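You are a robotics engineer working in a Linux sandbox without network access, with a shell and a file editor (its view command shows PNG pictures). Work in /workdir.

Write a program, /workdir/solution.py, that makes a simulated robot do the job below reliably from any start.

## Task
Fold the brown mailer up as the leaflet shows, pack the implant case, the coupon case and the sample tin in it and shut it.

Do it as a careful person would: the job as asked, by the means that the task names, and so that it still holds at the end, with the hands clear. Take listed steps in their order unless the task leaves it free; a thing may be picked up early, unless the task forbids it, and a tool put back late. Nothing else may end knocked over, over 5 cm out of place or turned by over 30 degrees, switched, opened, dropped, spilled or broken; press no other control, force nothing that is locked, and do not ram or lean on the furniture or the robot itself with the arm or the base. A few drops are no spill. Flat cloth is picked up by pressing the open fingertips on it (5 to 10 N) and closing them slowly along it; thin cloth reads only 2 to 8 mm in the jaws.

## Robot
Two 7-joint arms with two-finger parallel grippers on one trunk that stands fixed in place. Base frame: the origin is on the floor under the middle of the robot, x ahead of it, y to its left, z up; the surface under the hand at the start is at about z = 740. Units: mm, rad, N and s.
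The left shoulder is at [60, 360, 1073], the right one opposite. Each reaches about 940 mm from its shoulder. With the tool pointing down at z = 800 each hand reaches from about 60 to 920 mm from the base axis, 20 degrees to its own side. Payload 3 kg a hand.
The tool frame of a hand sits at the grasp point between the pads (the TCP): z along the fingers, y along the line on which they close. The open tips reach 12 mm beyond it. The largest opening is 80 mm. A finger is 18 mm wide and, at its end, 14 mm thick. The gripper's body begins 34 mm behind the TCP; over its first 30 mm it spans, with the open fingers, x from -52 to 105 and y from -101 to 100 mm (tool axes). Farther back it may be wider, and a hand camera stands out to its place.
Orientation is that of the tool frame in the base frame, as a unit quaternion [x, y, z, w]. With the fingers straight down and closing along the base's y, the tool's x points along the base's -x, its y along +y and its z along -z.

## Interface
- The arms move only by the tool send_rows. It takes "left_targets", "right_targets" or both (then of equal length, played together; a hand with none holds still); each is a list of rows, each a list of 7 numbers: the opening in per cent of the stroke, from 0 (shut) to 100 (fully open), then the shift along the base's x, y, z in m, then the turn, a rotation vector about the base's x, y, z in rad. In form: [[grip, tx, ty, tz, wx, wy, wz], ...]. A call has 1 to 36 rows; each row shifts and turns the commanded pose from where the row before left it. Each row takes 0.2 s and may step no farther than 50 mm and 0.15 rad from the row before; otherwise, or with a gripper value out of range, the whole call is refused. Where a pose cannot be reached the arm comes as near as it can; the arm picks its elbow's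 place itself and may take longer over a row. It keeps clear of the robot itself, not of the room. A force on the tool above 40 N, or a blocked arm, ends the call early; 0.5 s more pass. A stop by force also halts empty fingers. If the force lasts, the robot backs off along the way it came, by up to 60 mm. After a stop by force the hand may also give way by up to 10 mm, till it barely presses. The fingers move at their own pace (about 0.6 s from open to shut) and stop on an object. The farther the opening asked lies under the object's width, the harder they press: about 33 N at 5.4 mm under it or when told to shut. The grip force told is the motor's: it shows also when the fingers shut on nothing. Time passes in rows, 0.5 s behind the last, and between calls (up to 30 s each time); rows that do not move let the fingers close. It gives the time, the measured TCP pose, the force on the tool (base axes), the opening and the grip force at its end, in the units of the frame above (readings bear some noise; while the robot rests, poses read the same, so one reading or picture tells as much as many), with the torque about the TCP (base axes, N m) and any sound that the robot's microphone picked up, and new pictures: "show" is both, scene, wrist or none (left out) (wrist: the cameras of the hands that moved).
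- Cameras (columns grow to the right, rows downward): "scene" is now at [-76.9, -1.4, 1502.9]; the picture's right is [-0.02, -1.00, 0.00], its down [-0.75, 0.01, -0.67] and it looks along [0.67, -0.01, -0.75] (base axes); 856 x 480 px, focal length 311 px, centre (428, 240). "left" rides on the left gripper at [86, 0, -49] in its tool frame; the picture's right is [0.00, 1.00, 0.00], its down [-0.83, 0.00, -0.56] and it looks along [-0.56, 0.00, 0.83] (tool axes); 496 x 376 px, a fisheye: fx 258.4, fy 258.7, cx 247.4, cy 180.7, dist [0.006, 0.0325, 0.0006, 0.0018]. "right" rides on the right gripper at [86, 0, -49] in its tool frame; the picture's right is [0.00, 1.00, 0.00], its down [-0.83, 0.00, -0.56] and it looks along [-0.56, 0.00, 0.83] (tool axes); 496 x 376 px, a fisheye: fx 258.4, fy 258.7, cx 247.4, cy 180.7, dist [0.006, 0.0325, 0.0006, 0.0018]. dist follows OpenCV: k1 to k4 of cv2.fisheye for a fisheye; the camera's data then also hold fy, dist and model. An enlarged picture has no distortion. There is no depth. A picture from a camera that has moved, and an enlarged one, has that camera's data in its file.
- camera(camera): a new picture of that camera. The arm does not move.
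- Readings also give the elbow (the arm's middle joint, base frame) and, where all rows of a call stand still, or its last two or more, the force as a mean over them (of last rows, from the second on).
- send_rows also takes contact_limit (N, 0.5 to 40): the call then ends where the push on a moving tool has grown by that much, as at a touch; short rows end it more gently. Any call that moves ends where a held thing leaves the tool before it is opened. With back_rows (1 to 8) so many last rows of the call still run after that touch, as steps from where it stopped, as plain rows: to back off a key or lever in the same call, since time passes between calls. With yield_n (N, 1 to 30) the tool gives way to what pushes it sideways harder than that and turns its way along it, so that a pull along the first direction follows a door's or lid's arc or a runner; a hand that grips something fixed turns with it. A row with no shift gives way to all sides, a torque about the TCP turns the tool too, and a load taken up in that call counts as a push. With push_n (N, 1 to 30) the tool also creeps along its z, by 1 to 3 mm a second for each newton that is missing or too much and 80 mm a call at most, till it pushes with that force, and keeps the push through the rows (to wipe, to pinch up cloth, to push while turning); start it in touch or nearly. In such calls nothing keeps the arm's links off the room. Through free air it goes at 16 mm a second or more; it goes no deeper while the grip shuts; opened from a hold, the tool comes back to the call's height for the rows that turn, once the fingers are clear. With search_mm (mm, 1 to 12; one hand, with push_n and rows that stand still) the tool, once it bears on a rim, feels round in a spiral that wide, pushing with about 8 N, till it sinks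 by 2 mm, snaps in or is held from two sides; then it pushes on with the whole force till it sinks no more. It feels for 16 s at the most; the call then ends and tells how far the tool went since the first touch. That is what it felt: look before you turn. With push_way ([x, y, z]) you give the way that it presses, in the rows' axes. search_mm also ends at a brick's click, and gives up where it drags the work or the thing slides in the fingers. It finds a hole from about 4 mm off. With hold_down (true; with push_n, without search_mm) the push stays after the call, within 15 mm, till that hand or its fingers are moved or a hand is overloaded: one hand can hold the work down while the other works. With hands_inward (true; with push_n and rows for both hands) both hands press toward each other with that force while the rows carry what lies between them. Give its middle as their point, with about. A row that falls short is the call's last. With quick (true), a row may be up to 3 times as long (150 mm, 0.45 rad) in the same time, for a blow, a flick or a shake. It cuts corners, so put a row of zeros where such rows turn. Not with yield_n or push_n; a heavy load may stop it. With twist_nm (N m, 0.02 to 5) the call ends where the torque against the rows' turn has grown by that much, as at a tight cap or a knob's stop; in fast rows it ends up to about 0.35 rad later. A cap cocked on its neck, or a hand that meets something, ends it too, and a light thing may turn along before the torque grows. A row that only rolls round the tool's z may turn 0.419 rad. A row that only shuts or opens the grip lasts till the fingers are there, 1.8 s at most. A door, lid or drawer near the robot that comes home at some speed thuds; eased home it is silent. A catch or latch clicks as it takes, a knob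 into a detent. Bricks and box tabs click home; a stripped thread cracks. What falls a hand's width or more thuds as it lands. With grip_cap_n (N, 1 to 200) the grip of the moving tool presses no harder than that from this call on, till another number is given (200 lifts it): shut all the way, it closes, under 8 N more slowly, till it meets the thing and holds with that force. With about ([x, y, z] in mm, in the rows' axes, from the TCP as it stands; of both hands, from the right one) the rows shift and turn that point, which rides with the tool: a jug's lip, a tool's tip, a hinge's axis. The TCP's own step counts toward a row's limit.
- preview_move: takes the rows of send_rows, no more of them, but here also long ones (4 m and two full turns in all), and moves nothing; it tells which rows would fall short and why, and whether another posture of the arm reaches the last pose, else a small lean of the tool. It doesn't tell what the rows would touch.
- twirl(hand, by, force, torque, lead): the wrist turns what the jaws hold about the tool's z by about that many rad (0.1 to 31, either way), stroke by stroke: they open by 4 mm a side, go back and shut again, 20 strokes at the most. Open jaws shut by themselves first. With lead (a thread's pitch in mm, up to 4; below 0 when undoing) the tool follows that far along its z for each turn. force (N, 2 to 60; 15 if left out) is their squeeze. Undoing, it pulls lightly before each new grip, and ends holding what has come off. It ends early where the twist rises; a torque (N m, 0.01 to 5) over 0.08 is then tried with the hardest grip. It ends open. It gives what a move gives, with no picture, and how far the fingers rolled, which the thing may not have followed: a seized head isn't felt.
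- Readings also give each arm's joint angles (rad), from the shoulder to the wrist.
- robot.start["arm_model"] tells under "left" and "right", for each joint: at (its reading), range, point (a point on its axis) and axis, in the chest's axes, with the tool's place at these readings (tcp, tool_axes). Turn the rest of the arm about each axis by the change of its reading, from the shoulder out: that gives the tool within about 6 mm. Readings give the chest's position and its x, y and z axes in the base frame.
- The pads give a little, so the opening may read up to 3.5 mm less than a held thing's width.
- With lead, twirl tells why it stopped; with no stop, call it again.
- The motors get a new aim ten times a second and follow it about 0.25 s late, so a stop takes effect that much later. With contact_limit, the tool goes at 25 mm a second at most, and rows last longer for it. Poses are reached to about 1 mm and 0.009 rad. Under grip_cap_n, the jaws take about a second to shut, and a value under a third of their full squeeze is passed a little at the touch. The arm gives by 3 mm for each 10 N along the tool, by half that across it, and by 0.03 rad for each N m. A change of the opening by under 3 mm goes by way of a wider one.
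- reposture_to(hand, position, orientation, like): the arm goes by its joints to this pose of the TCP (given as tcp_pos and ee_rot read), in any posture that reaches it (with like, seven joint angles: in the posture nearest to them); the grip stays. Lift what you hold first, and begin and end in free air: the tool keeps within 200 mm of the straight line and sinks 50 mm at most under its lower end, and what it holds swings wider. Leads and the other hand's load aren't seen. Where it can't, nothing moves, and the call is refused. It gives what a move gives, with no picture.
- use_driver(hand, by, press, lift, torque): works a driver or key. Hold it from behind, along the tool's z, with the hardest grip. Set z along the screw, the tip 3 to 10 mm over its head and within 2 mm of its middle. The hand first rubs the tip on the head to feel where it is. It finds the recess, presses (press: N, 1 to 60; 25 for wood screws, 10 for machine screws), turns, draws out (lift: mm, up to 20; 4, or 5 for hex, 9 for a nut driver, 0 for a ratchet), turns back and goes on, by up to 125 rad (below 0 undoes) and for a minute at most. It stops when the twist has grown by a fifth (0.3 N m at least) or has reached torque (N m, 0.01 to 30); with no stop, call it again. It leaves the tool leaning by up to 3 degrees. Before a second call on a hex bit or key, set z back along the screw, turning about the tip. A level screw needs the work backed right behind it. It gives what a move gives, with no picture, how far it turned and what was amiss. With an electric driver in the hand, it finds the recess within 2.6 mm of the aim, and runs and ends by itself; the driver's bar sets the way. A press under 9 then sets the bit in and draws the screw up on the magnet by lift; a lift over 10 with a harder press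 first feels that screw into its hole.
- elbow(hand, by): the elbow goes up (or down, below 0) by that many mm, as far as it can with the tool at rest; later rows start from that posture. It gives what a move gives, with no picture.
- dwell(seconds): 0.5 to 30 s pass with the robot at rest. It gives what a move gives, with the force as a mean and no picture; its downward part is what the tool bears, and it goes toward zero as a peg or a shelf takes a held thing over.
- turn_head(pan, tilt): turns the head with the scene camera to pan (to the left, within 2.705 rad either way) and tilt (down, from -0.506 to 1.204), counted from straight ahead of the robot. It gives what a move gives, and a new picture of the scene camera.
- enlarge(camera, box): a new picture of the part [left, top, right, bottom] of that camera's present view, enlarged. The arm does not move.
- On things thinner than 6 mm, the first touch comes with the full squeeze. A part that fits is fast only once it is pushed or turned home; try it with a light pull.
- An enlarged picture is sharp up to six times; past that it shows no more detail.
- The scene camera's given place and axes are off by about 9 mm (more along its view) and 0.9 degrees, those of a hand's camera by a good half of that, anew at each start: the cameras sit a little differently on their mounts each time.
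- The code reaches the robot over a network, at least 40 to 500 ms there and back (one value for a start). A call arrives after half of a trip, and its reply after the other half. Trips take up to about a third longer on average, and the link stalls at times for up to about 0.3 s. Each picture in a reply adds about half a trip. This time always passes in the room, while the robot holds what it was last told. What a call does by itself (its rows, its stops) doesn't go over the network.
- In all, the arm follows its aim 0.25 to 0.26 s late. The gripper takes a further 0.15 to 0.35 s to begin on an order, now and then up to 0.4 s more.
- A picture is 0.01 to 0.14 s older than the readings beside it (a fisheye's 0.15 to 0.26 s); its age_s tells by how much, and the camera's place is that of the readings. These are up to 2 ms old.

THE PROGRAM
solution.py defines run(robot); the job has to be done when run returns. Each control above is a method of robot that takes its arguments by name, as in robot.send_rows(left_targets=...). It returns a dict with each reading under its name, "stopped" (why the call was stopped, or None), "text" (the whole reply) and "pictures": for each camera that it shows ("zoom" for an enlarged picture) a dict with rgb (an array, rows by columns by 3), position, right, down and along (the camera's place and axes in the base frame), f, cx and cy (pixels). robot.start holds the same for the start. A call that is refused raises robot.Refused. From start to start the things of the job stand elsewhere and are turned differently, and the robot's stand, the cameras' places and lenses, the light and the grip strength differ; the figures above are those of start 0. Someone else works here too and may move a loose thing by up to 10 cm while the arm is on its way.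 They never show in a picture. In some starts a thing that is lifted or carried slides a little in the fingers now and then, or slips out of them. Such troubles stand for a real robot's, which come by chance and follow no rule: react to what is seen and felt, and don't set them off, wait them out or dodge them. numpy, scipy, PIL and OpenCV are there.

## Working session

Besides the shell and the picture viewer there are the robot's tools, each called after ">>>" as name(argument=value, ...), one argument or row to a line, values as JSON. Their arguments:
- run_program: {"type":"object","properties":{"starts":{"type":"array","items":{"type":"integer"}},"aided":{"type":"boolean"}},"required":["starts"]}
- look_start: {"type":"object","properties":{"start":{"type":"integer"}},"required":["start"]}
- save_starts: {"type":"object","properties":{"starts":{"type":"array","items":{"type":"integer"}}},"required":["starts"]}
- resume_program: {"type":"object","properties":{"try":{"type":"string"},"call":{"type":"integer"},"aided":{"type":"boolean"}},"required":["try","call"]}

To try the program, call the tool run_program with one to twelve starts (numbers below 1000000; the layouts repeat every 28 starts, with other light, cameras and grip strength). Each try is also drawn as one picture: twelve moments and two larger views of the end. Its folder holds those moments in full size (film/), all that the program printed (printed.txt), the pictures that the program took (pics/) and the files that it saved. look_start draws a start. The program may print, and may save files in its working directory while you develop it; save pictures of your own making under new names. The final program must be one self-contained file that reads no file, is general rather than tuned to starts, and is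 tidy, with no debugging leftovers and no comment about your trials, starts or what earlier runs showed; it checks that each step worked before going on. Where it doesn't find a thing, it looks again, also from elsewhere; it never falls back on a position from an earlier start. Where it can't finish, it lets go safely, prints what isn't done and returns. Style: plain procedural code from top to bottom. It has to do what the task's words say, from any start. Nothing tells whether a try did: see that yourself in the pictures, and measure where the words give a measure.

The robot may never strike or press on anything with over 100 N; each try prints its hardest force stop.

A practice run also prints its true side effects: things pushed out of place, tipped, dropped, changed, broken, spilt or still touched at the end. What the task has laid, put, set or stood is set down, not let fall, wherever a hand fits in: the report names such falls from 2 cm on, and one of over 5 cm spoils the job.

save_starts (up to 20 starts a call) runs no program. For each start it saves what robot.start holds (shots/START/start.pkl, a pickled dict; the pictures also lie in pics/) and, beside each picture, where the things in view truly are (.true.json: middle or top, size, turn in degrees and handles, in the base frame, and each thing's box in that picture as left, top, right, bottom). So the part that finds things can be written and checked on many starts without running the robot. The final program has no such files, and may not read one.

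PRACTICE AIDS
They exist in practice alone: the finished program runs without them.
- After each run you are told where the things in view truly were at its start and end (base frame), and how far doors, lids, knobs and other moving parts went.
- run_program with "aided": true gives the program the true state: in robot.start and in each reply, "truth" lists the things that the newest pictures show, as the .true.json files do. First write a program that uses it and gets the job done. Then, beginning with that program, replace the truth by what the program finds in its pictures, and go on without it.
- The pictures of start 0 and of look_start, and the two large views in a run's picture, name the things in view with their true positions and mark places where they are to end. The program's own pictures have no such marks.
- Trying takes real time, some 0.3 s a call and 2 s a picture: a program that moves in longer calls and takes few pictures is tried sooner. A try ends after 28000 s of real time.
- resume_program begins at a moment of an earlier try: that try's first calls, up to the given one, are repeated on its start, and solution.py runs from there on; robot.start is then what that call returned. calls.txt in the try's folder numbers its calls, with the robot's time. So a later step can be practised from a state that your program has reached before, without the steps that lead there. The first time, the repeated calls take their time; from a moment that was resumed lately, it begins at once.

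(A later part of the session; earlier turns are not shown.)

>>> run_program(
  starts=[0,1,2,3,4,5,6,7,8,10,11,12],
  aided=true,
)

```text
start 0: the program ran to its end; ended at 604 s after 284 calls; force stops 1, the hardest at 40 N; side effects: none; picture: runs/101_start0/film.png
truly, at the start (base frame, mm): brown mailer middle [605.0, -52.0, 741.0], turned -137.0 degrees; implant case middle [514.0, 335.0, 749.0], turned -148.0 degrees; brown mailer inside top [608.0, -55.0, 743.0], turned -137.0 degrees; coupon case middle [526.0, -368.0, 748.0], turned -28.0 degrees; sample tin middle [550.0, -275.0, 749.0], turned -90.0 degrees; brown mailer left front ear middle [631.0, 87.0, 741.0], turned to -0.0 degrees (shut 90.0, open 0.0); brown mailer front wall middle [547.0, 11.0, 741.0], turned to 0.0 degrees (shut 90.0, open 0.0); brown mailer left outer wall middle [699.0, 35.0, 741.0], turned to -0.0 degrees (shut 90.0, open 0.0); brown mailer left wall top middle [727.0, 61.0, 741.0], turned to -0.0 degrees (shut 90.0, open 0.0); brown mailer right lid wing middle [642.0, -249.0, 741.0], turned to 0.0 degrees (shut 90.0, open 0.0); brown mailer left inner wall middle [754.0, 86.0, 741.0], turned to -0.0 degrees (shut 90.0, open 0.0); brown mailer right back ear middle [580.0, -190.0, 741.0], turned to 0.0 degrees (shut 90.0, open 0.0); brown mailer right front ear middle [465.0, -66.0, 741.0], turned to -0.0 degrees (shut 90.0, open 0.0); brown mailer left back ear middle [746.0, -37.0, 741.0], turned to 0.0 degrees (shut 90.0, open 0.0); brown mailer tuck flap middle [776.0, -236.0, 741.0], turned to -0.0 degrees (shut 90.0, open 0.0); brown mailer lid middle [721.0, -177.0, 741.0], turned to -0.0 degrees (shut 90.0, open 0.0)
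truly, at the end (base frame, mm): brown mailer middle [503.0, 20.0, 741.0], turned -88.0 degrees; implant case middle [643.0, 345.0, 749.0], turned -180.0 degrees; brown mailer inside top [507.0, 20.0, 743.0], turned -88.0 degrees; coupon case middle [526.0, -368.0, 748.0], turned -28.0 degrees; sample tin middle [645.0, -360.0, 749.0], turned -90.0 degrees; brown mailer right inner wall middle [507.0, -116.0, 827.0], turned to 9.0 degrees (shut 90.0, open 0.0); brown mailer left wall top middle [501.0, 110.0, 811.0], turned to 85.8 degrees (shut 90.0, open 0.0); brown mailer right wall top middle [507.0, -125.0, 791.0], turned to 53.1 degrees (shut 90.0, open 0.0); brown mailer left lid wing middle [596.0, 130.0, 839.0], turned to -0.4 degrees (shut 90.0, open 0.0); brown mailer left front ear middle [470.0, 109.0, 776.0], turned to 89.4 degrees (shut 90.0, open 0.0); brown mailer left outer wall middle [501.0, 113.0, 776.0], turned to 89.6 degrees (shut 90.0, open 0.0); brown mailer left inner wall middle [501.0, 106.0, 777.0], turned to 93.6 degrees (shut 90.0, open 0.0); brown mailer left back ear middle [532.0, 111.0, 776.0], turned to 89.4 degrees (shut 90.0, open 0.0); brown mailer right outer wall middle [507.0, -99.0, 765.0], turned to 41.9 degrees (shut 90.0, open 0.0); brown mailer right lid wing middle [603.0, -85.0, 839.0], turned to -0.3 degrees (shut 90.0, open 0.0); brown mailer right front ear middle [475.0, -71.0, 776.0], turned to 89.2 degrees (shut 90.0, open 0.0)
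truly, parts that move: brown mailer left front ear turns from 90 (shut) to 0 (open) degrees: -0 at the start, -30.1 to 172 on the way, 89.4 at the end; brown mailer front wall turns from 90 (shut) to 0 (open) degrees: 0 at the start, -5.4 to 149.7 on the way, 87 at the end; brown mailer left outer wall turns from 90 (shut) to 0 (open) degrees: -0 at the start, -0.6 to 90.4 on the way, 89.6 at the end; brown mailer left wall top turns from 90 (shut) to 0 (open) degrees: -0 at the start, -0.4 to 98.6 on the way, 85.8 at the end; brown mailer right lid wing turns from 90 (shut) to 0 (open) degrees: 0 at the start, -0.3 to 0 on the way, -0.3 at the end; brown mailer left inner wall turns from 90 (shut) to 0 (open) degrees: -0 at the start, -0 to 109 on the way, 93.6 at the end; brown mailer right back ear turns from 90 (shut) to 0 (open) degrees: 0 at the start, -2.7 to 142.3 on the way, 81.3 at the end; brown mailer right front ear turns from 90 (shut) to 0 (open) degrees: -0 at the start, -30.1 to 172 on the way, 89.2 at the end
Trying to lock the right wall: a move was stopped: stopped in row 6 (left hand): the force on the tool passed its limit at 40 N (the readings are from after the stop); the commanded pose is now the measured one.
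Not done: I could not lock the right wall (row 1 steps farther than a row can; nothing moved), nor do the steps after it.

start 1: the program ran to its end; ended at 966 s after 448 calls; force stops 0; side effects: none; picture: runs/101_start1/film.png
truly, at the start (base frame, mm): brown mailer middle [415.0, 44.0, 741.0], turned -87.0 degrees; implant case middle [334.0, 316.0, 749.0], turned 72.0 degrees; brown mailer inside top [419.0, 45.0, 743.0], turned -87.0 degrees; coupon case middle [433.0, -270.0, 748.0], turned 51.0 degrees; sample tin middle [537.0, -147.0, 749.0], turned -161.0 degrees; brown mailer right inner wall middle [425.0, -158.0, 741.0], turned to -0.0 degrees (shut 90.0, open 0.0); brown mailer right wall top middle [424.0, -121.0, 741.0], turned to -0.0 degrees (shut 90.0, open 0.0); brown mailer right back ear middle [505.0, -64.0, 741.0], turned to 0.0 degrees (shut 90.0, open 0.0); brown mailer right outer wall middle [422.0, -83.0, 741.0], turned to -0.0 degrees (shut 90.0, open 0.0); brown mailer right lid wing middle [590.0, -54.0, 741.0], turned to 0.0 degrees (shut 90.0, open 0.0); brown mailer left lid wing middle [579.0, 160.0, 741.0], turned to 0.0 degrees (shut 90.0, open 0.0); brown mailer left back ear middle [494.0, 161.0, 741.0], turned to 0.0 degrees (shut 90.0, open 0.0); brown mailer right front ear middle [336.0, -72.0, 741.0], turned to -0.0 degrees (shut 90.0, open 0.0); brown mailer tuck flap middle [666.0, 57.0, 741.0], turned to -0.0 degrees (shut 90.0, open 0.0); brown mailer lid middle [585.0, 53.0, 741.0], turned to -0.0 degrees (shut 90.0, open 0.0); brown mailer left inner wall middle [405.0, 247.0, 741.0], turned to -0.0 degrees (shut 90.0, open 0.0)
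truly, at the end (base frame, mm): brown mailer middle [467.0, -57.0, 741.0], turned -89.0 degrees; implant case middle [469.0, -34.0, 752.0], turned 0.0 degrees; brown mailer inside top [471.0, -57.0, 743.0], turned -89.0 degrees; coupon case middle [474.0, -89.0, 751.0], turned 1.0 degrees; sample tin middle [472.0, -41.0, 770.0], turned -161.0 degrees; brown mailer right wall top middle [469.0, -147.0, 810.0], turned to 91.1 degrees (shut 90.0, open 0.0); brown mailer right lid wing middle [469.0, -140.0, 815.0], turned to 88.5 degrees (shut 90.0, open 0.0); brown mailer right outer wall middle [469.0, -150.0, 776.0], turned to 89.6 degrees (shut 90.0, open 0.0); brown mailer right front ear middle [439.0, -148.0, 775.0], turned to 89.4 degrees (shut 90.0, open 0.0); brown mailer right inner wall middle [469.0, -143.0, 777.0], turned to 88.3 degrees (shut 90.0, open 0.0); brown mailer right back ear middle [500.0, -146.0, 776.0], turned to 89.4 degrees (shut 90.0, open 0.0); brown mailer tuck flap middle [412.0, -58.0, 879.0], turned to 1.5 degrees (shut 90.0, open 0.0); brown mailer lid middle [481.0, -57.0, 837.0], turned to 61.1 degrees (shut 90.0, open 0.0); brown mailer left lid wing middle [482.0, 50.0, 841.0], turned to -10.8 degrees (shut 90.0, open 0.0); brown mailer front wall middle [415.0, -58.0, 776.0], turned to 87.6 degrees (shut 90.0, open 0.0); brown mailer left wall top middle [466.0, 33.0, 810.0], turned to 94.9 degrees (shut 90.0, open 0.0)
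truly, parts that move: brown mailer right inner wall turns from 90 (shut) to 0 (open) degrees: -0 at the start, -0 to 109.6 on the way, 88.3 at the end; brown mailer right wall top turns from 90 (shut) to 0 (open) degrees: -0 at the start, -0.4 to 95.8 on the way, 91.1 at the end; brown mailer right back ear turns from 90 (shut) to 0 (open) degrees: 0 at the start, -3.4 to 140.1 on the way, 89.4 at the end; brown mailer right outer wall turns from 90 (shut) to 0 (open) degrees: -0 at the start, -1.4 to 90.4 on the way, 89.6 at the end; brown mailer right lid wing turns from 90 (shut) to 0 (open) degrees: 0 at the start, -0.1 to 93.6 on the way, 88.5 at the end; brown mailer left lid wing turns from 90 (shut) to 0 (open) degrees: 0 at the start, -24.4 to 16.7 on the way, -10.8 at the end; brown mailer left back ear turns from 90 (shut) to 0 (open) degrees: 0 at the start, -2.6 to 142.6 on the way, 89.4 at the end; brown mailer right front ear turns from 90 (shut) to 0 (open) degrees: -0 at the start, -31.7 to 172 on the way, 89.4 at the end
The mailer is folded, packed and shut.

start 2: the program ran to its end; ended at 986 s after 444 calls; force stops 2, the hardest at 58 N; side effects: none; picture: runs/101_start2/film.png
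truly, at the start (base frame, mm): brown mailer middle [434.0, -125.0, 741.0], turned -68.0 degrees; implant case middle [415.0, 258.0, 749.0], turned 120.0 degrees; brown mailer inside top [437.0, -124.0, 743.0], turned -68.0 degrees; coupon case middle [505.0, -458.0, 748.0], turned -38.0 degrees; sample tin middle [626.0, -309.0, 749.0], turned 70.0 degrees; brown mailer left back ear middle [471.0, 11.0, 741.0], turned to 0.0 degrees (shut 90.0, open 0.0); brown mailer left lid wing middle [552.0, 37.0, 741.0], turned to 0.0 degrees (shut 90.0, open 0.0); brown mailer left wall top middle [373.0, 29.0, 741.0], turned to -0.0 degrees (shut 90.0, open 0.0); brown mailer left outer wall middle [387.0, -6.0, 741.0], turned to -0.0 degrees (shut 90.0, open 0.0); brown mailer left inner wall middle [359.0, 64.0, 741.0], turned to -0.0 degrees (shut 90.0, open 0.0); brown mailer back wall middle [514.0, -93.0, 741.0], turned to -0.0 degrees (shut 90.0, open 0.0); brown mailer lid middle [592.0, -62.0, 741.0], turned to -0.0 degrees (shut 90.0, open 0.0); brown mailer right inner wall middle [508.0, -314.0, 741.0], turned to -0.0 degrees (shut 90.0, open 0.0); brown mailer right wall top middle [494.0, -279.0, 741.0], turned to -0.0 degrees (shut 90.0, open 0.0); brown mailer right outer wall middle [481.0, -244.0, 741.0], turned to -0.0 degrees (shut 90.0, open 0.0); brown mailer left front ear middle [314.0, -51.0, 741.0], turned to -0.0 degrees (shut 90.0, open 0.0)
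truly, at the end (base frame, mm): brown mailer middle [521.0, -1.0, 741.0], turned -82.0 degrees; implant case middle [517.0, 26.0, 752.0], turned -172.0 degrees; brown mailer inside top [525.0, 0.0, 743.0], turned -82.0 degrees; coupon case middle [524.0, -28.0, 751.0], turned 8.0 degrees; sample tin middle [518.0, 20.0, 770.0], turned 78.0 degrees; brown mailer left lid wing middle [526.0, 108.0, 846.0], turned to -10.5 degrees (shut 90.0, open 0.0); brown mailer left wall top middle [508.0, 89.0, 810.0], turned to 94.9 degrees (shut 90.0, open 0.0); brown mailer right wall top middle [534.0, -90.0, 810.0], turned to 94.0 degrees (shut 90.0, open 0.0); brown mailer right lid wing middle [534.0, -80.0, 824.0], turned to 92.9 degrees (shut 90.0, open 0.0); brown mailer right front ear middle [505.0, -94.0, 775.0], turned to 89.4 degrees (shut 90.0, open 0.0); brown mailer left outer wall middle [508.0, 92.0, 776.0], turned to 89.6 degrees (shut 90.0, open 0.0); brown mailer left front ear middle [478.0, 84.0, 775.0], turned to 89.4 degrees (shut 90.0, open 0.0); brown mailer right outer wall middle [535.0, -93.0, 776.0], turned to 89.6 degrees (shut 90.0, open 0.0); brown mailer left inner wall middle [509.0, 85.0, 776.0], turned to 84.5 degrees (shut 90.0, open 0.0); brown mailer left back ear middle [538.0, 93.0, 776.0], turned to 89.4 degrees (shut 90.0, open 0.0); brown mailer right inner wall middle [534.0, -86.0, 776.0], turned to 85.4 degrees (shut 90.0, open 0.0)
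truly, parts that move: brown mailer left back ear turns from 90 (shut) to 0 (open) degrees: 0 at the start, -2.7 to 139.5 on the way, 89.4 at the end; brown mailer left lid wing turns from 90 (shut) to 0 (open) degrees: 0 at the start, -23.6 to 6.2 on the way, -10.5 at the end; brown mailer left wall top turns from 90 (shut) to 0 (open) degrees: -0 at the start, -0.5 to 99 on the way, 94.9 at the end; brown mailer left outer wall turns from 90 (shut) to 0 (open) degrees: -0 at the start, -1 to 90.4 on the way, 89.6 at the end; brown mailer left inner wall turns from 90 (shut) to 0 (open) degrees: -0 at the start, -0 to 109.4 on the way, 84.5 at the end; brown mailer back wall turns from 90 (shut) to 0 (open) degrees: -0 at the start, -2.1 to 137.7 on the way, 87.3 at the end; brown mailer lid turns from 90 (shut) to 0 (open) degrees: -0 at the start, -102.7 to 90.7 on the way, 51.4 at the end; brown mailer right inner wall turns from 90 (shut) to 0 (open) degrees: -0 at the start, -0 to 109.9 on the way, 85.4 at the end
Trying to shut the lid: the lid is not shut.
Trying to shut the lid: a move was stopped: stopped in row 8 (left hand): the force on the tool passed its limit at 58 N (the readings are from after the stop); the commanded pose is now the measured one.
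Trying to shut the lid: a move was stopped: stopped in row 8 (left hand): the force on the tool passed its limit at 40 N (the readings are from after the stop); the commanded pose is now the measured one.
Not done: I could not shut the lid (a move was stopped: stopped in row 8 (left hand): the force on the tool passed its limit at 40 N (the readings are from after the stop); the commanded pose is now the measured one), nor do the steps after it.

start 3: the program ran to its end; ended at 944 s after 390 calls; force stops 2, the hardest at 56 N; side effects: none; picture: runs/101_start3/film.png
truly, at the start (base frame, mm): brown mailer middle [482.0, 165.0, 741.0], turned -117.0 degrees; implant case middle [550.0, 508.0, 749.0], turned 137.0 degrees; brown mailer inside top [486.0, 163.0, 743.0], turned -117.0 degrees; coupon case middle [488.0, -122.0, 748.0], turned 92.0 degrees; sample tin middle [522.0, -339.0, 749.0], turned 122.0 degrees; brown mailer left front ear middle [458.0, 304.0, 741.0], turned to -0.0 degrees (shut 90.0, open 0.0); brown mailer front wall middle [406.0, 204.0, 741.0], turned to 0.0 degrees (shut 90.0, open 0.0); brown mailer left outer wall middle [540.0, 279.0, 741.0], turned to -0.0 degrees (shut 90.0, open 0.0); brown mailer left wall top middle [557.0, 313.0, 741.0], turned to -0.0 degrees (shut 90.0, open 0.0); brown mailer left inner wall middle [574.0, 346.0, 741.0], turned to -0.0 degrees (shut 90.0, open 0.0); brown mailer left back ear middle [609.0, 227.0, 741.0], turned to 0.0 degrees (shut 90.0, open 0.0); brown mailer back wall middle [559.0, 126.0, 741.0], turned to -0.0 degrees (shut 90.0, open 0.0); brown mailer right front ear middle [356.0, 103.0, 741.0], turned to -0.0 degrees (shut 90.0, open 0.0); brown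 mailer right lid wing middle [585.0, -8.0, 741.0], turned to 0.0 degrees (shut 90.0, open 0.0); brown mailer right outer wall middle [424.0, 51.0, 741.0], turned to -0.0 degrees (shut 90.0, open 0.0); brown mailer tuck flap middle [706.0, 51.0, 741.0], turned to -0.0 degrees (shut 90.0, open 0.0)
truly, at the end (base frame, mm): brown mailer middle [504.0, 19.0, 741.0], turned -96.0 degrees; implant case middle [512.0, 4.0, 752.0], turned -6.0 degrees; brown mailer inside top [508.0, 19.0, 743.0], turned -96.0 degrees; coupon case middle [506.0, -45.0, 751.0], turned -6.0 degrees; sample tin middle [516.0, -42.0, 770.0], turned 122.0 degrees; brown mailer left lid wing middle [548.0, 110.0, 859.0], turned to 60.8 degrees (shut 90.0, open 0.0); brown mailer left wall top middle [514.0, 109.0, 810.0], turned to 94.2 degrees (shut 90.0, open 0.0); brown mailer left front ear middle [483.0, 112.0, 775.0], turned to 89.4 degrees (shut 90.0, open 0.0); brown mailer left outer wall middle [514.0, 112.0, 776.0], turned to 89.6 degrees (shut 90.0, open 0.0); brown mailer left inner wall middle [513.0, 105.0, 776.0], turned to 85.2 degrees (shut 90.0, open 0.0); brown mailer right lid wing middle [528.0, -60.0, 859.0], turned to 103.6 degrees (shut 90.0, open 0.0); brown mailer right wall top middle [495.0, -71.0, 810.0], turned to 93.4 degrees (shut 90.0, open 0.0); brown mailer right outer wall middle [495.0, -74.0, 776.0], turned to 89.6 degrees (shut 90.0, open 0.0); brown mailer right front ear middle [465.0, -67.0, 775.0], turned to 89.4 degrees (shut 90.0, open 0.0); brown mailer right inner wall middle [496.0, -67.0, 776.0], turned to 86.8 degrees (shut 90.0, open 0.0); brown mailer tuck flap middle [558.0, 14.0, 941.0], turned to -0.4 degrees (shut 90.0, open 0.0)
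truly, parts that move: brown mailer left front ear turns from 90 (shut) to 0 (open) degrees: -0 at the start, -29.3 to 172 on the way, 89.4 at the end; brown mailer front wall turns from 90 (shut) to 0 (open) degrees: 0 at the start, -5.9 to 149.5 on the way, 87.5 at the end; brown mailer left outer wall turns from 90 (shut) to 0 (open) degrees: -0 at the start, -1.2 to 90.4 on the way, 89.6 at the end; brown mailer left wall top turns from 90 (shut) to 0 (open) degrees: -0 at the start, -0.5 to 98.6 on the way, 94.2 at the end; brown mailer left inner wall turns from 90 (shut) to 0 (open) degrees: -0 at the start, -0 to 109.7 on the way, 85.2 at the end; brown mailer left back ear turns from 90 (shut) to 0 (open) degrees: 0 at the start, -2.3 to 142.8 on the way, 89.4 at the end; brown mailer back wall turns from 90 (shut) to 0 (open) degrees: -0 at the start, -2.6 to 137.5 on the way, 84.8 at the end; brown mailer right front ear turns from 90 (shut) to 0 (open) degrees: -0 at the start, -29.3 to 172 on the way, 89.4 at the end
Trying to shut the lid: a move was stopped: stopped in row 6 (left hand): the force on the tool passed its limit at 50 N (the readings are from after the stop); the commanded pose is now the measured one.
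Not done: I could not shut the lid (the mailer does not look as it should), nor do the steps after it.

start 4: the program ran to its end; ended at 1086 s after 442 calls; force stops 2, the hardest at 66 N; side effects: none; picture: runs/101_start4/film.png
truly, at the start (base frame, mm): brown mailer middle [414.0, 40.0, 741.0], turned -64.0 degrees; implant case middle [417.0, 318.0, 749.0], turned -158.0 degrees; brown mailer inside top [418.0, 41.0, 743.0], turned -64.0 degrees; coupon case middle [356.0, -285.0, 748.0], turned 89.0 degrees; sample tin middle [401.0, -400.0, 749.0], turned -127.0 degrees; brown mailer lid middle [568.0, 113.0, 741.0], turned to -0.0 degrees (shut 90.0, open 0.0); brown mailer back wall middle [492.0, 77.0, 741.0], turned to -0.0 degrees (shut 90.0, open 0.0); brown mailer left lid wing middle [521.0, 210.0, 741.0], turned to 0.0 degrees (shut 90.0, open 0.0); brown mailer tuck flap middle [640.0, 148.0, 741.0], turned to -0.0 degrees (shut 90.0, open 0.0); brown mailer left back ear middle [441.0, 178.0, 741.0], turned to 0.0 degrees (shut 90.0, open 0.0); brown mailer right lid wing middle [614.0, 16.0, 741.0], turned to 0.0 degrees (shut 90.0, open 0.0); brown mailer right back ear middle [539.0, -25.0, 741.0], turned to 0.0 degrees (shut 90.0, open 0.0); brown mailer right inner wall middle [502.0, -143.0, 741.0], turned to -0.0 degrees (shut 90.0, open 0.0); brown mailer left outer wall middle [359.0, 155.0, 741.0], turned to -0.0 degrees (shut 90.0, open 0.0); brown mailer right wall top middle [486.0, -110.0, 741.0], turned to -0.0 degrees (shut 90.0, open 0.0); brown mailer right outer wall middle [470.0, -76.0, 741.0], turned to -0.0 degrees (shut 90.0, open 0.0)
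truly, at the end (base frame, mm): brown mailer middle [529.0, -13.0, 741.0], turned -79.0 degrees; implant case middle [526.0, 11.0, 752.0], turned -168.0 degrees; brown mailer inside top [532.0, -12.0, 743.0], turned -79.0 degrees; coupon case middle [536.0, -44.0, 751.0], turned 11.0 degrees; sample tin middle [526.0, 4.0, 770.0], turned -116.0 degrees; brown mailer left lid wing middle [527.0, 96.0, 847.0], turned to -10.4 degrees (shut 90.0, open 0.0); brown mailer right wall top middle [546.0, -101.0, 810.0], turned to 94.0 degrees (shut 90.0, open 0.0); brown mailer right lid wing middle [543.0, -91.0, 824.0], turned to 94.5 degrees (shut 90.0, open 0.0); brown mailer right front ear middle [517.0, -107.0, 775.0], turned to 89.4 degrees (shut 90.0, open 0.0); brown mailer left wall top middle [511.0, 76.0, 810.0], turned to 94.9 degrees (shut 90.0, open 0.0); brown mailer right outer wall middle [546.0, -105.0, 776.0], turned to 89.6 degrees (shut 90.0, open 0.0); brown mailer right inner wall middle [545.0, -98.0, 776.0], turned to 85.4 degrees (shut 90.0, open 0.0); brown mailer tuck flap middle [478.0, -23.0, 884.0], turned to 28.4 degrees (shut 90.0, open 0.0); brown mailer left outer wall middle [511.0, 79.0, 776.0], turned to 89.6 degrees (shut 90.0, open 0.0); brown mailer left front ear middle [483.0, 70.0, 775.0], turned to 89.4 degrees (shut 90.0, open 0.0); brown mailer right back ear middle [575.0, -96.0, 775.0], turned to 89.4 degrees (shut 90.0, open 0.0)
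truly, parts that move: brown mailer lid turns from 90 (shut) to 0 (open) degrees: -0 at the start, -103.2 to 89.3 on the way, 50 at the end; brown mailer back wall turns from 90 (shut) to 0 (open) degrees: -0 at the start, -3 to 138.6 on the way, 88.5 at the end; brown mailer left lid wing turns from 90 (shut) to 0 (open) degrees: 0 at the start, -23.3 to 6.3 on the way, -10.4 at the end; brown mailer tuck flap turns from 90 (shut) to 0 (open) degrees: -0 at the start, -0 to 70.2 on the way, 28.4 at the end; brown mailer left back ear turns from 90 (shut) to 0 (open) degrees: 0 at the start, -3.5 to 142.1 on the way, 89.4 at the end; brown mailer right lid wing turns from 90 (shut) to 0 (open) degrees: 0 at the start, -0.1 to 172 on the way, 94.5 at the end; brown mailer right back ear turns from 90 (shut) to 0 (open) degrees: 0 at the start, -4.3 to 141.1 on the way, 89.4 at the end; brown mailer right inner wall turns from 90 (shut) to 0 (open) degrees: -0 at the start, -0 to 109 on the way, 85.4 at the end
Trying to shut the lid: the mailer is hidden.
Trying to shut the lid: a move was stopped: stopped in row 8 (left hand): the force on the tool passed its limit at 57 N (the readings are from after the stop); the commanded pose is now the measured one.
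Trying to shut the lid: a move was stopped: stopped in row 8 (left hand): the force on the tool passed its limit at 66 N (the readings are from after the stop); the commanded pose is now the measured one.
Not done: I could not shut the lid (a move was stopped: stopped in row 8 (left hand): the force on the tool passed its limit at 66 N (the readings are from after the stop); the commanded pose is now the measured one), nor do the steps after it.

start 5: the program ran to its end; ended at 937 s after 452 calls; force stops 3, the hardest at 124 N; side effects: none; picture: runs/101_start5/film.png
truly, at the start (base frame, mm): brown mailer middle [518.0, 5.0, 741.0], turned -32.0 degrees; implant case middle [438.0, 275.0, 749.0], turned -57.0 degrees; brown mailer inside top [520.0, 8.0, 743.0], turned -32.0 degrees; coupon case middle [392.0, -221.0, 748.0], turned -169.0 degrees; sample tin middle [552.0, -245.0, 749.0], turned -133.0 degrees; brown mailer lid middle [609.0, 149.0, 741.0], turned to -0.0 degrees (shut 90.0, open 0.0); brown mailer right front ear middle [568.0, -127.0, 741.0], turned to -0.0 degrees (shut 90.0, open 0.0); brown mailer tuck flap middle [652.0, 217.0, 741.0], turned to -0.0 degrees (shut 90.0, open 0.0); brown mailer right lid wing middle [699.0, 91.0, 741.0], turned to 0.0 degrees (shut 90.0, open 0.0); brown mailer back wall middle [564.0, 78.0, 741.0], turned to -0.0 degrees (shut 90.0, open 0.0); brown mailer left lid wing middle [518.0, 206.0, 741.0], turned to 0.0 degrees (shut 90.0, open 0.0); brown mailer front wall middle [472.0, -68.0, 741.0], turned to 0.0 degrees (shut 90.0, open 0.0); brown mailer right back ear middle [658.0, 16.0, 741.0], turned to 0.0 degrees (shut 90.0, open 0.0); brown mailer left back ear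 middle [468.0, 136.0, 741.0], turned to 0.0 degrees (shut 90.0, open 0.0); brown mailer right outer wall middle [626.0, -63.0, 741.0], turned to -0.0 degrees (shut 90.0, open 0.0); brown mailer right wall top middle [658.0, -84.0, 741.0], turned to -0.0 degrees (shut 90.0, open 0.0)
truly, at the end (base frame, mm): brown mailer middle [518.0, -101.0, 741.0], turned -90.0 degrees; implant case middle [523.0, -74.0, 752.0], turned 1.0 degrees; brown mailer inside top [522.0, -101.0, 743.0], turned -90.0 degrees; coupon case middle [518.0, -130.0, 751.0], turned 178.0 degrees; sample tin middle [520.0, -78.0, 770.0], turned -134.0 degrees; brown mailer right lid wing middle [546.0, -185.0, 859.0], turned to 86.8 degrees (shut 90.0, open 0.0); brown mailer right wall top middle [518.0, -191.0, 810.0], turned to 92.9 degrees (shut 90.0, open 0.0); brown mailer right front ear middle [488.0, -191.0, 776.0], turned to 89.4 degrees (shut 90.0, open 0.0); brown mailer right outer wall middle [518.0, -195.0, 776.0], turned to 89.6 degrees (shut 90.0, open 0.0); brown mailer right inner wall middle [518.0, -187.0, 777.0], turned to 86.5 degrees (shut 90.0, open 0.0); brown mailer right back ear middle [548.0, -191.0, 775.0], turned to 89.4 degrees (shut 90.0, open 0.0); brown mailer tuck flap middle [552.0, -101.0, 935.0], turned to 35.6 degrees (shut 90.0, open 0.0); brown mailer lid middle [572.0, -101.0, 860.0], turned to 3.6 degrees (shut 90.0, open 0.0); brown mailer front wall middle [465.0, -101.0, 776.0], turned to 87.0 degrees (shut 90.0, open 0.0); brown mailer back wall middle [571.0, -101.0, 776.0], turned to 87.6 degrees (shut 90.0, open 0.0); brown mailer left lid wing middle [573.0, 6.0, 860.0], turned to -1.5 degrees (shut 90.0, open 0.0)
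truly, parts that move: brown mailer lid turns from 90 (shut) to 0 (open) degrees: -0 at the start, -102.4 to 58 on the way, 3.6 at the end; brown mailer right front ear turns from 90 (shut) to 0 (open) degrees: -0 at the start, -29.6 to 172 on the way, 89.4 at the end; brown mailer tuck flap turns from 90 (shut) to 0 (open) degrees: -0 at the start, -0 to 70.7 on the way, 35.6 at the end; brown mailer right lid wing turns from 90 (shut) to 0 (open) degrees: 0 at the start, 0 to 172 on the way, 86.8 at the end; brown mailer back wall turns from 90 (shut) to 0 (open) degrees: -0 at the start, -2.2 to 137.9 on the way, 87.6 at the end; brown mailer left lid wing turns from 90 (shut) to 0 (open) degrees: 0 at the start, -1.8 to 8.4 on the way, -1.5 at the end; brown mailer front wall turns from 90 (shut) to 0 (open) degrees: 0 at the start, -5.7 to 149.6 on the way, 87 at the end; brown mailer right back ear turns from 90 (shut) to 0 (open) degrees: 0 at the start, -3.6 to 139.5 on the way, 89.4 at the end
Trying to shut the lid: the lid is not shut.
Trying to shut the lid: a move was stopped: stopped in row 8 (left hand): the force on the tool passed its limit at 95 N (the readings are from after the stop); the commanded pose is now the measured one.
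Trying to shut the lid: a move was stopped: stopped in row 8 (left hand): the force on the tool passed its limit at 124 N (the readings are from after the stop); the commanded pose is now the measured one.
Not done: I could not shut the lid (a move was stopped: stopped in row 8 (left hand): the force on the tool passed its limit at 124 N (the readings are from after the stop); the commanded pose is now the measured one), nor do the steps after it.

start 6: the program ran to its end; ended at 668 s after 330 calls; force stops 2, the hardest at 63 N; side effects: none; picture: runs/101_start6/film.png
truly, at the start (base frame, mm): brown mailer middle [517.0, 119.0, 741.0], turned -36.0 degrees; implant case middle [422.0, 420.0, 749.0], turned 44.0 degrees; brown mailer inside top [520.0, 122.0, 743.0], turned -36.0 degrees; coupon case middle [374.0, -243.0, 748.0], turned -114.0 degrees; sample tin middle [455.0, -145.0, 749.0], turned 100.0 degrees; brown mailer right front ear middle [558.0, -16.0, 741.0], turned to -0.0 degrees (shut 90.0, open 0.0); brown mailer left back ear middle [477.0, 254.0, 741.0], turned to 0.0 degrees (shut 90.0, open 0.0); brown mailer left outer wall middle [414.0, 195.0, 741.0], turned to -0.0 degrees (shut 90.0, open 0.0); brown mailer left wall top middle [384.0, 217.0, 741.0], turned to -0.0 degrees (shut 90.0, open 0.0); brown mailer left inner wall middle [354.0, 239.0, 741.0], turned to -0.0 degrees (shut 90.0, open 0.0); brown mailer right inner wall middle [680.0, -1.0, 741.0], turned to -0.0 degrees (shut 90.0, open 0.0); brown mailer right wall top middle [651.0, 20.0, 741.0], turned to -0.0 degrees (shut 90.0, open 0.0); brown mailer left lid wing middle [532.0, 319.0, 741.0], turned to 0.0 degrees (shut 90.0, open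 0.0); brown mailer right outer wall middle [620.0, 43.0, 741.0], turned to -0.0 degrees (shut 90.0, open 0.0); brown mailer back wall middle [568.0, 188.0, 741.0], turned to -0.0 degrees (shut 90.0, open 0.0); brown mailer left front ear middle [376.0, 118.0, 741.0], turned to -0.0 degrees (shut 90.0, open 0.0)
truly, at the end (base frame, mm): brown mailer middle [413.0, -32.0, 780.0], turned -78.0 degrees; implant case middle [551.0, 435.0, 749.0], turned 0.0 degrees; brown mailer inside top [417.0, -31.0, 778.0], turned -78.0 degrees; coupon case middle [391.0, -361.0, 748.0], turned 180.0 degrees; sample tin middle [548.0, -329.0, 749.0], turned 99.0 degrees; brown mailer right wall top middle [483.0, -157.0, 817.0], turned to 53.7 degrees (shut 90.0, open 0.0); brown mailer right outer wall middle [457.0, -141.0, 797.0], turned to 49.6 degrees (shut 90.0, open 0.0); brown mailer right inner wall middle [487.0, -123.0, 826.0], turned to 56.9 degrees (shut 90.0, open 0.0); brown mailer right front ear middle [438.0, -119.0, 822.0], turned to 89.2 degrees (shut 90.0, open 0.0); brown mailer right back ear middle [481.0, -113.0, 778.0], turned to 79.8 degrees (shut 90.0, open 0.0); brown mailer left wall top middle [445.0, 67.0, 825.0], turned to 82.9 degrees (shut 90.0, open 0.0); brown mailer left front ear middle [400.0, 58.0, 822.0], turned to 89.5 degrees (shut 90.0, open 0.0); brown mailer left outer wall middle [419.0, 65.0, 803.0], turned to 89.6 degrees (shut 90.0, open 0.0); brown mailer left lid wing middle [526.0, 103.0, 768.0], turned to 1.2 degrees (shut 90.0, open 0.0); brown mailer left inner wall middle [421.0, 58.0, 804.0], turned to 96.5 degrees (shut 90.0, open 0.0); brown mailer right lid wing middle [572.0, -107.0, 767.0], turned to -0.1 degrees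 (shut 90.0, open 0.0)
truly, parts that move: brown mailer right front ear turns from 90 (shut) to 0 (open) degrees: -0 at the start, -34.7 to 172 on the way, 89.2 at the end; brown mailer left back ear turns from 90 (shut) to 0 (open) degrees: 0 at the start, -1.4 to 139.2 on the way, 89.4 at the end; brown mailer left outer wall turns from 90 (shut) to 0 (open) degrees: -0 at the start, -2.2 to 90.3 on the way, 89.6 at the end; brown mailer left wall top turns from 90 (shut) to 0 (open) degrees: -0 at the start, -0.5 to 99.4 on the way, 82.9 at the end; brown mailer left inner wall turns from 90 (shut) to 0 (open) degrees: -0 at the start, -0 to 109.6 on the way, 96.5 at the end; brown mailer right inner wall turns from 90 (shut) to 0 (open) degrees: -0 at the start, -0 to 102.8 on the way, 56.9 at the end; brown mailer right wall top turns from 90 (shut) to 0 (open) degrees: -0 at the start, -0.5 to 97 on the way, 53.7 at the end; brown mailer left lid wing turns from 90 (shut) to 0 (open) degrees: 0 at the start, -1.5 to 1.2 on the way, 1.2 at the end
Trying to lock the right wall: the right wall is not locked.
Trying to lock the right wall: a move was stopped: stopped in row 7 (left hand): the force on the tool passed its limit at 47 N (the readings are from after the stop); the commanded pose is now the measured one.
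Trying to lock the right wall: a move was stopped: stopped in row 7 (left hand): the force on the tool passed its limit at 63 N (the readings are from after the stop); the commanded pose is now the measured one.
Not done: I could not lock the right wall (a move was stopped: stopped in row 7 (left hand): the force on the tool passed its limit at 63 N (the readings are from after the stop); the commanded pose is now the measured one), nor do the steps after it.

start 7: the program ran to its end; ended at 1036 s after 427 calls; force stops 0; side effects: none; picture: runs/101_start7/film.png
truly, at the start (base frame, mm): brown mailer middle [525.0, -39.0, 741.0], turned -118.0 degrees; implant case middle [474.0, 211.0, 749.0], turned -47.0 degrees; brown mailer inside top [528.0, -41.0, 743.0], turned -118.0 degrees; coupon case middle [445.0, -315.0, 748.0], turned -5.0 degrees; sample tin middle [536.0, -346.0, 749.0], turned 5.0 degrees; brown mailer left front ear middle [504.0, 101.0, 741.0], turned to -0.0 degrees (shut 90.0, open 0.0); brown mailer front wall middle [449.0, 2.0, 741.0], turned to 0.0 degrees (shut 90.0, open 0.0); brown mailer left outer wall middle [585.0, 74.0, 741.0], turned to -0.0 degrees (shut 90.0, open 0.0); brown mailer left wall top middle [603.0, 107.0, 741.0], turned to -0.0 degrees (shut 90.0, open 0.0); brown mailer left inner wall middle [621.0, 140.0, 741.0], turned to -0.0 degrees (shut 90.0, open 0.0); brown mailer left back ear middle [653.0, 21.0, 741.0], turned to 0.0 degrees (shut 90.0, open 0.0); brown mailer right front ear middle [397.0, -98.0, 741.0], turned to -0.0 degrees (shut 90.0, open 0.0); brown mailer back wall middle [601.0, -79.0, 741.0], turned to -0.0 degrees (shut 90.0, open 0.0); brown mailer right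 outer wall middle [464.0, -152.0, 741.0], turned to -0.0 degrees (shut 90.0, open 0.0); brown mailer right back ear middle [546.0, -178.0, 741.0], turned to 0.0 degrees (shut 90.0, open 0.0); brown mailer right wall top middle [446.0, -185.0, 741.0], turned to -0.0 degrees (shut 90.0, open 0.0)
truly, at the end (base frame, mm): brown mailer middle [522.0, -10.0, 741.0], turned -91.0 degrees; implant case middle [518.0, 16.0, 752.0], turned 0.0 degrees; brown mailer inside top [526.0, -11.0, 743.0], turned -91.0 degrees; coupon case middle [523.0, -40.0, 751.0], turned 0.0 degrees; sample tin middle [521.0, 10.0, 770.0], turned 5.0 degrees; brown mailer left lid wing middle [543.0, 96.0, 846.0], turned to -11.1 degrees (shut 90.0, open 0.0); brown mailer right wall top middle [520.0, -101.0, 810.0], turned to 93.0 degrees (shut 90.0, open 0.0); brown mailer right lid wing middle [522.0, -87.0, 823.0], turned to 103.2 degrees (shut 90.0, open 0.0); brown mailer right front ear middle [489.0, -100.0, 776.0], turned to 89.4 degrees (shut 90.0, open 0.0); brown mailer right outer wall middle [520.0, -104.0, 776.0], turned to 89.6 degrees (shut 90.0, open 0.0); brown mailer left wall top middle [523.0, 80.0, 810.0], turned to 94.9 degrees (shut 90.0, open 0.0); brown mailer right inner wall middle [521.0, -97.0, 777.0], turned to 86.4 degrees (shut 90.0, open 0.0); brown mailer right back ear middle [551.0, -101.0, 776.0], turned to 89.4 degrees (shut 90.0, open 0.0); brown mailer left front ear middle [492.0, 80.0, 776.0], turned to 89.4 degrees (shut 90.0, open 0.0); brown mailer left outer wall middle [523.0, 83.0, 776.0], turned to 89.6 degrees (shut 90.0, open 0.0); brown mailer left inner wall middle [523.0, 76.0, 776.0], turned to 84.5 degrees (shut 90.0, open 0.0)
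truly, parts that move: brown mailer left front ear turns from 90 (shut) to 0 (open) degrees: -0 at the start, -12.7 to 172 on the way, 89.4 at the end; brown mailer front wall turns from 90 (shut) to 0 (open) degrees: 0 at the start, -5.4 to 142.9 on the way, 85.6 at the end; brown mailer left outer wall turns from 90 (shut) to 0 (open) degrees: -0 at the start, -1.7 to 90.4 on the way, 89.6 at the end; brown mailer left wall top turns from 90 (shut) to 0 (open) degrees: -0 at the start, -0.5 to 95.1 on the way, 94.9 at the end; brown mailer left inner wall turns from 90 (shut) to 0 (open) degrees: -0 at the start, -0.1 to 110.8 on the way, 84.5 at the end; brown mailer left back ear turns from 90 (shut) to 0 (open) degrees: 0 at the start, -2.8 to 143.2 on the way, 89.4 at the end; brown mailer right front ear turns from 90 (shut) to 0 (open) degrees: -0 at the start, -12.7 to 172 on the way, 89.4 at the end; brown mailer back wall turns from 90 (shut) to 0 (open) degrees: -0 at the start, -2.2 to 137.9 on the way, 87.2 at the end
The mailer is folded, packed and shut.

start 8: the program ran to its end; ended at 884 s after 440 calls; force stops 1, the hardest at 46 N; side effects: none; picture: runs/101_start8/film.png
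truly, at the start (base frame, mm): brown mailer middle [459.0, -10.0, 741.0], turned -156.0 degrees; implant case middle [421.0, 263.0, 749.0], turned 39.0 degrees; brown mailer inside top [461.0, -14.0, 743.0], turned -156.0 degrees; coupon case middle [446.0, -279.0, 748.0], turned -149.0 degrees; sample tin middle [590.0, -348.0, 749.0], turned -152.0 degrees; brown mailer tuck flap middle [561.0, -240.0, 741.0], turned to -0.0 degrees (shut 90.0, open 0.0); brown mailer left inner wall middle [645.0, 72.0, 741.0], turned to -0.0 degrees (shut 90.0, open 0.0); brown mailer left wall top middle [611.0, 57.0, 741.0], turned to -0.0 degrees (shut 90.0, open 0.0); brown mailer left front ear middle [528.0, 113.0, 741.0], turned to -0.0 degrees (shut 90.0, open 0.0); brown mailer left outer wall middle [576.0, 42.0, 741.0], turned to -0.0 degrees (shut 90.0, open 0.0); brown mailer lid middle [529.0, -166.0, 741.0], turned to -0.0 degrees (shut 90.0, open 0.0); brown mailer right lid wing middle [430.0, -209.0, 741.0], turned to 0.0 degrees (shut 90.0, open 0.0); brown mailer left back ear middle [597.0, -42.0, 741.0], turned to 0.0 degrees (shut 90.0, open 0.0); brown mailer front wall middle [425.0, 68.0, 741.0], turned to 0.0 degrees (shut 90.0, open 0.0); brown mailer left lid wing middle [626.0, -122.0, 741.0], turned to 0.0 degrees (shut 90.0, open 0.0); leaflet middle [906.0, -31.0, 873.0], turned -103.0 degrees
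truly, at the end (base frame, mm): brown mailer middle [411.0, 11.0, 741.0], turned -99.0 degrees; implant case middle [420.0, 33.0, 752.0], turned -8.0 degrees; brown mailer inside top [415.0, 10.0, 743.0], turned -99.0 degrees; coupon case middle [411.0, -20.0, 751.0], turned 168.0 degrees; sample tin middle [426.0, 24.0, 770.0], turned -161.0 degrees; brown mailer left lid wing middle [477.0, 108.0, 859.0], turned to 19.3 degrees (shut 90.0, open 0.0); brown mailer right lid wing middle [436.0, -94.0, 860.0], turned to 47.0 degrees (shut 90.0, open 0.0); brown mailer left wall top middle [425.0, 100.0, 811.0], turned to 89.8 degrees (shut 90.0, open 0.0); brown mailer left outer wall middle [426.0, 103.0, 776.0], turned to 89.6 degrees (shut 90.0, open 0.0); brown mailer left front ear middle [395.0, 104.0, 776.0], turned to 89.4 degrees (shut 90.0, open 0.0); brown mailer right wall top middle [398.0, -79.0, 810.0], turned to 92.8 degrees (shut 90.0, open 0.0); brown mailer left inner wall middle [425.0, 96.0, 777.0], turned to 89.6 degrees (shut 90.0, open 0.0); brown mailer left back ear middle [457.0, 95.0, 777.0], turned to 89.4 degrees (shut 90.0, open 0.0); brown mailer right back ear middle [429.0, -83.0, 777.0], turned to 89.4 degrees (shut 90.0, open 0.0); brown mailer right outer wall middle [397.0, -82.0, 776.0], turned to 89.6 degrees (shut 90.0, open 0.0); brown mailer right inner wall middle [398.0, -75.0, 777.0], turned to 86.6 degrees (shut 90.0, open 0.0)
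truly, parts that move: brown mailer tuck flap turns from 90 (shut) to 0 (open) degrees: -0 at the start, -126.8 to 3.8 on the way, -55.8 at the end; brown mailer left inner wall turns from 90 (shut) to 0 (open) degrees: -0 at the start, -0 to 111.1 on the way, 89.6 at the end; brown mailer left wall top turns from 90 (shut) to 0 (open) degrees: -0 at the start, -0.5 to 98.3 on the way, 89.8 at the end; brown mailer left front ear turns from 90 (shut) to 0 (open) degrees: -0 at the start, -34.5 to 172 on the way, 89.4 at the end; brown mailer left outer wall turns from 90 (shut) to 0 (open) degrees: -0 at the start, -1.3 to 90.4 on the way, 89.6 at the end; brown mailer lid turns from 90 (shut) to 0 (open) degrees: -0 at the start, -102.1 to 27.2 on the way, 5.7 at the end; brown mailer right lid wing turns from 90 (shut) to 0 (open) degrees: 0 at the start, 0 to 87.5 on the way, 47 at the end; brown mailer left back ear turns from 90 (shut) to 0 (open) degrees: 0 at the start, -1.5 to 141 on the way, 89.4 at the end
Trying to shut the lid: a move was stopped: stopped in row 15 (left hand): the force on the tool passed its limit at 46 N (the readings are from after the stop); the commanded pose is now the measured one.
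Trying to shut the lid: the lid is not in the fingers.
Trying to shut the lid: the lid is not in the fingers.
Not done: I could not shut the lid (the lid is not in the fingers), nor do the steps after it.

start 10: the program ran to its end; ended at 961 s after 457 calls; force stops 0; side effects: none; picture: runs/101_start10/film.png
truly, at the start (base frame, mm): brown mailer middle [368.0, -82.0, 741.0], turned -82.0 degrees; implant case middle [516.0, 245.0, 749.0], turned 65.0 degrees; brown mailer inside top [372.0, -82.0, 743.0], turned -82.0 degrees; coupon case middle [310.0, -315.0, 748.0], turned 10.0 degrees; sample tin middle [475.0, -467.0, 749.0], turned -140.0 degrees; brown mailer left lid wing middle [523.0, 46.0, 741.0], turned to 0.0 degrees (shut 90.0, open 0.0); brown mailer left back ear middle [437.0, 40.0, 741.0], turned to 0.0 degrees (shut 90.0, open 0.0); brown mailer left outer wall middle [352.0, 45.0, 741.0], turned to -0.0 degrees (shut 90.0, open 0.0); brown mailer left wall top middle [347.0, 82.0, 741.0], turned to -0.0 degrees (shut 90.0, open 0.0); brown mailer lid middle [537.0, -60.0, 741.0], turned to -0.0 degrees (shut 90.0, open 0.0); brown mailer back wall middle [454.0, -71.0, 741.0], turned to -0.0 degrees (shut 90.0, open 0.0); brown mailer left inner wall middle [342.0, 119.0, 741.0], turned to -0.0 degrees (shut 90.0, open 0.0); brown mailer right inner wall middle [395.0, -283.0, 741.0], turned to -0.0 degrees (shut 90.0, open 0.0); brown mailer tuck flap middle [617.0, -49.0, 741.0], turned to -0.0 degrees (shut 90.0, open 0.0); brown mailer right wall top middle [390.0, -247.0, 741.0], turned to -0.0 degrees (shut 90.0, open 0.0); brown mailer left front ear middle [270.0, 18.0, 741.0], turned to -0.0 degrees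 (shut 90.0, open 0.0)
truly, at the end (base frame, mm): brown mailer middle [516.0, -9.0, 741.0], turned -77.0 degrees; implant case middle [512.0, 14.0, 752.0], turned 14.0 degrees; brown mailer inside top [520.0, -9.0, 743.0], turned -77.0 degrees; coupon case middle [523.0, -40.0, 751.0], turned 13.0 degrees; sample tin middle [510.0, 8.0, 770.0], turned -126.0 degrees; brown mailer left lid wing middle [512.0, 99.0, 846.0], turned to -10.4 degrees (shut 90.0, open 0.0); brown mailer right wall top middle [536.0, -97.0, 810.0], turned to 94.1 degrees (shut 90.0, open 0.0); brown mailer right lid wing middle [534.0, -85.0, 824.0], turned to 99.5 degrees (shut 90.0, open 0.0); brown mailer left wall top middle [496.0, 79.0, 810.0], turned to 94.9 degrees (shut 90.0, open 0.0); brown mailer right front ear middle [506.0, -104.0, 776.0], turned to 89.4 degrees (shut 90.0, open 0.0); brown mailer right outer wall middle [536.0, -101.0, 776.0], turned to 89.6 degrees (shut 90.0, open 0.0); brown mailer right inner wall middle [535.0, -94.0, 776.0], turned to 85.3 degrees (shut 90.0, open 0.0); brown mailer left outer wall middle [495.0, 82.0, 776.0], turned to 89.6 degrees (shut 90.0, open 0.0); brown mailer tuck flap middle [467.0, -21.0, 884.0], turned to 27.0 degrees (shut 90.0, open 0.0); brown mailer left front ear middle [466.0, 72.0, 776.0], turned to 89.4 degrees (shut 90.0, open 0.0); brown mailer left inner wall middle [497.0, 75.0, 776.0], turned to 84.5 degrees (shut 90.0, open 0.0)
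truly, parts that move: brown mailer left lid wing turns from 90 (shut) to 0 (open) degrees: 0 at the start, -23.5 to 7.7 on the way, -10.4 at the end; brown mailer left back ear turns from 90 (shut) to 0 (open) degrees: 0 at the start, -2.9 to 137.5 on the way, 89.4 at the end; brown mailer left outer wall turns from 90 (shut) to 0 (open) degrees: -0 at the start, -1.8 to 90.3 on the way, 89.6 at the end; brown mailer left wall top turns from 90 (shut) to 0 (open) degrees: -0 at the start, -0.5 to 98.8 on the way, 94.9 at the end; brown mailer lid turns from 90 (shut) to 0 (open) degrees: -0 at the start, -102.4 to 90.1 on the way, 50.9 at the end; brown mailer back wall turns from 90 (shut) to 0 (open) degrees: -0 at the start, -2.3 to 138.1 on the way, 87.7 at the end; brown mailer left inner wall turns from 90 (shut) to 0 (open) degrees: -0 at the start, -0.1 to 110.3 on the way, 84.5 at the end; brown mailer right inner wall turns from 90 (shut) to 0 (open) degrees: -0 at the start, -0 to 109.6 on the way, 85.3 at the end
Trying to slide the blank to the table's edge: the hand did not get hold of the coupon case.
The mailer is folded, packed and shut.

start 11: the program ran to its end; ended at 872 s after 449 calls; force stops 1, the hardest at 55 N; side effects: none; picture: runs/101_start11/film.png
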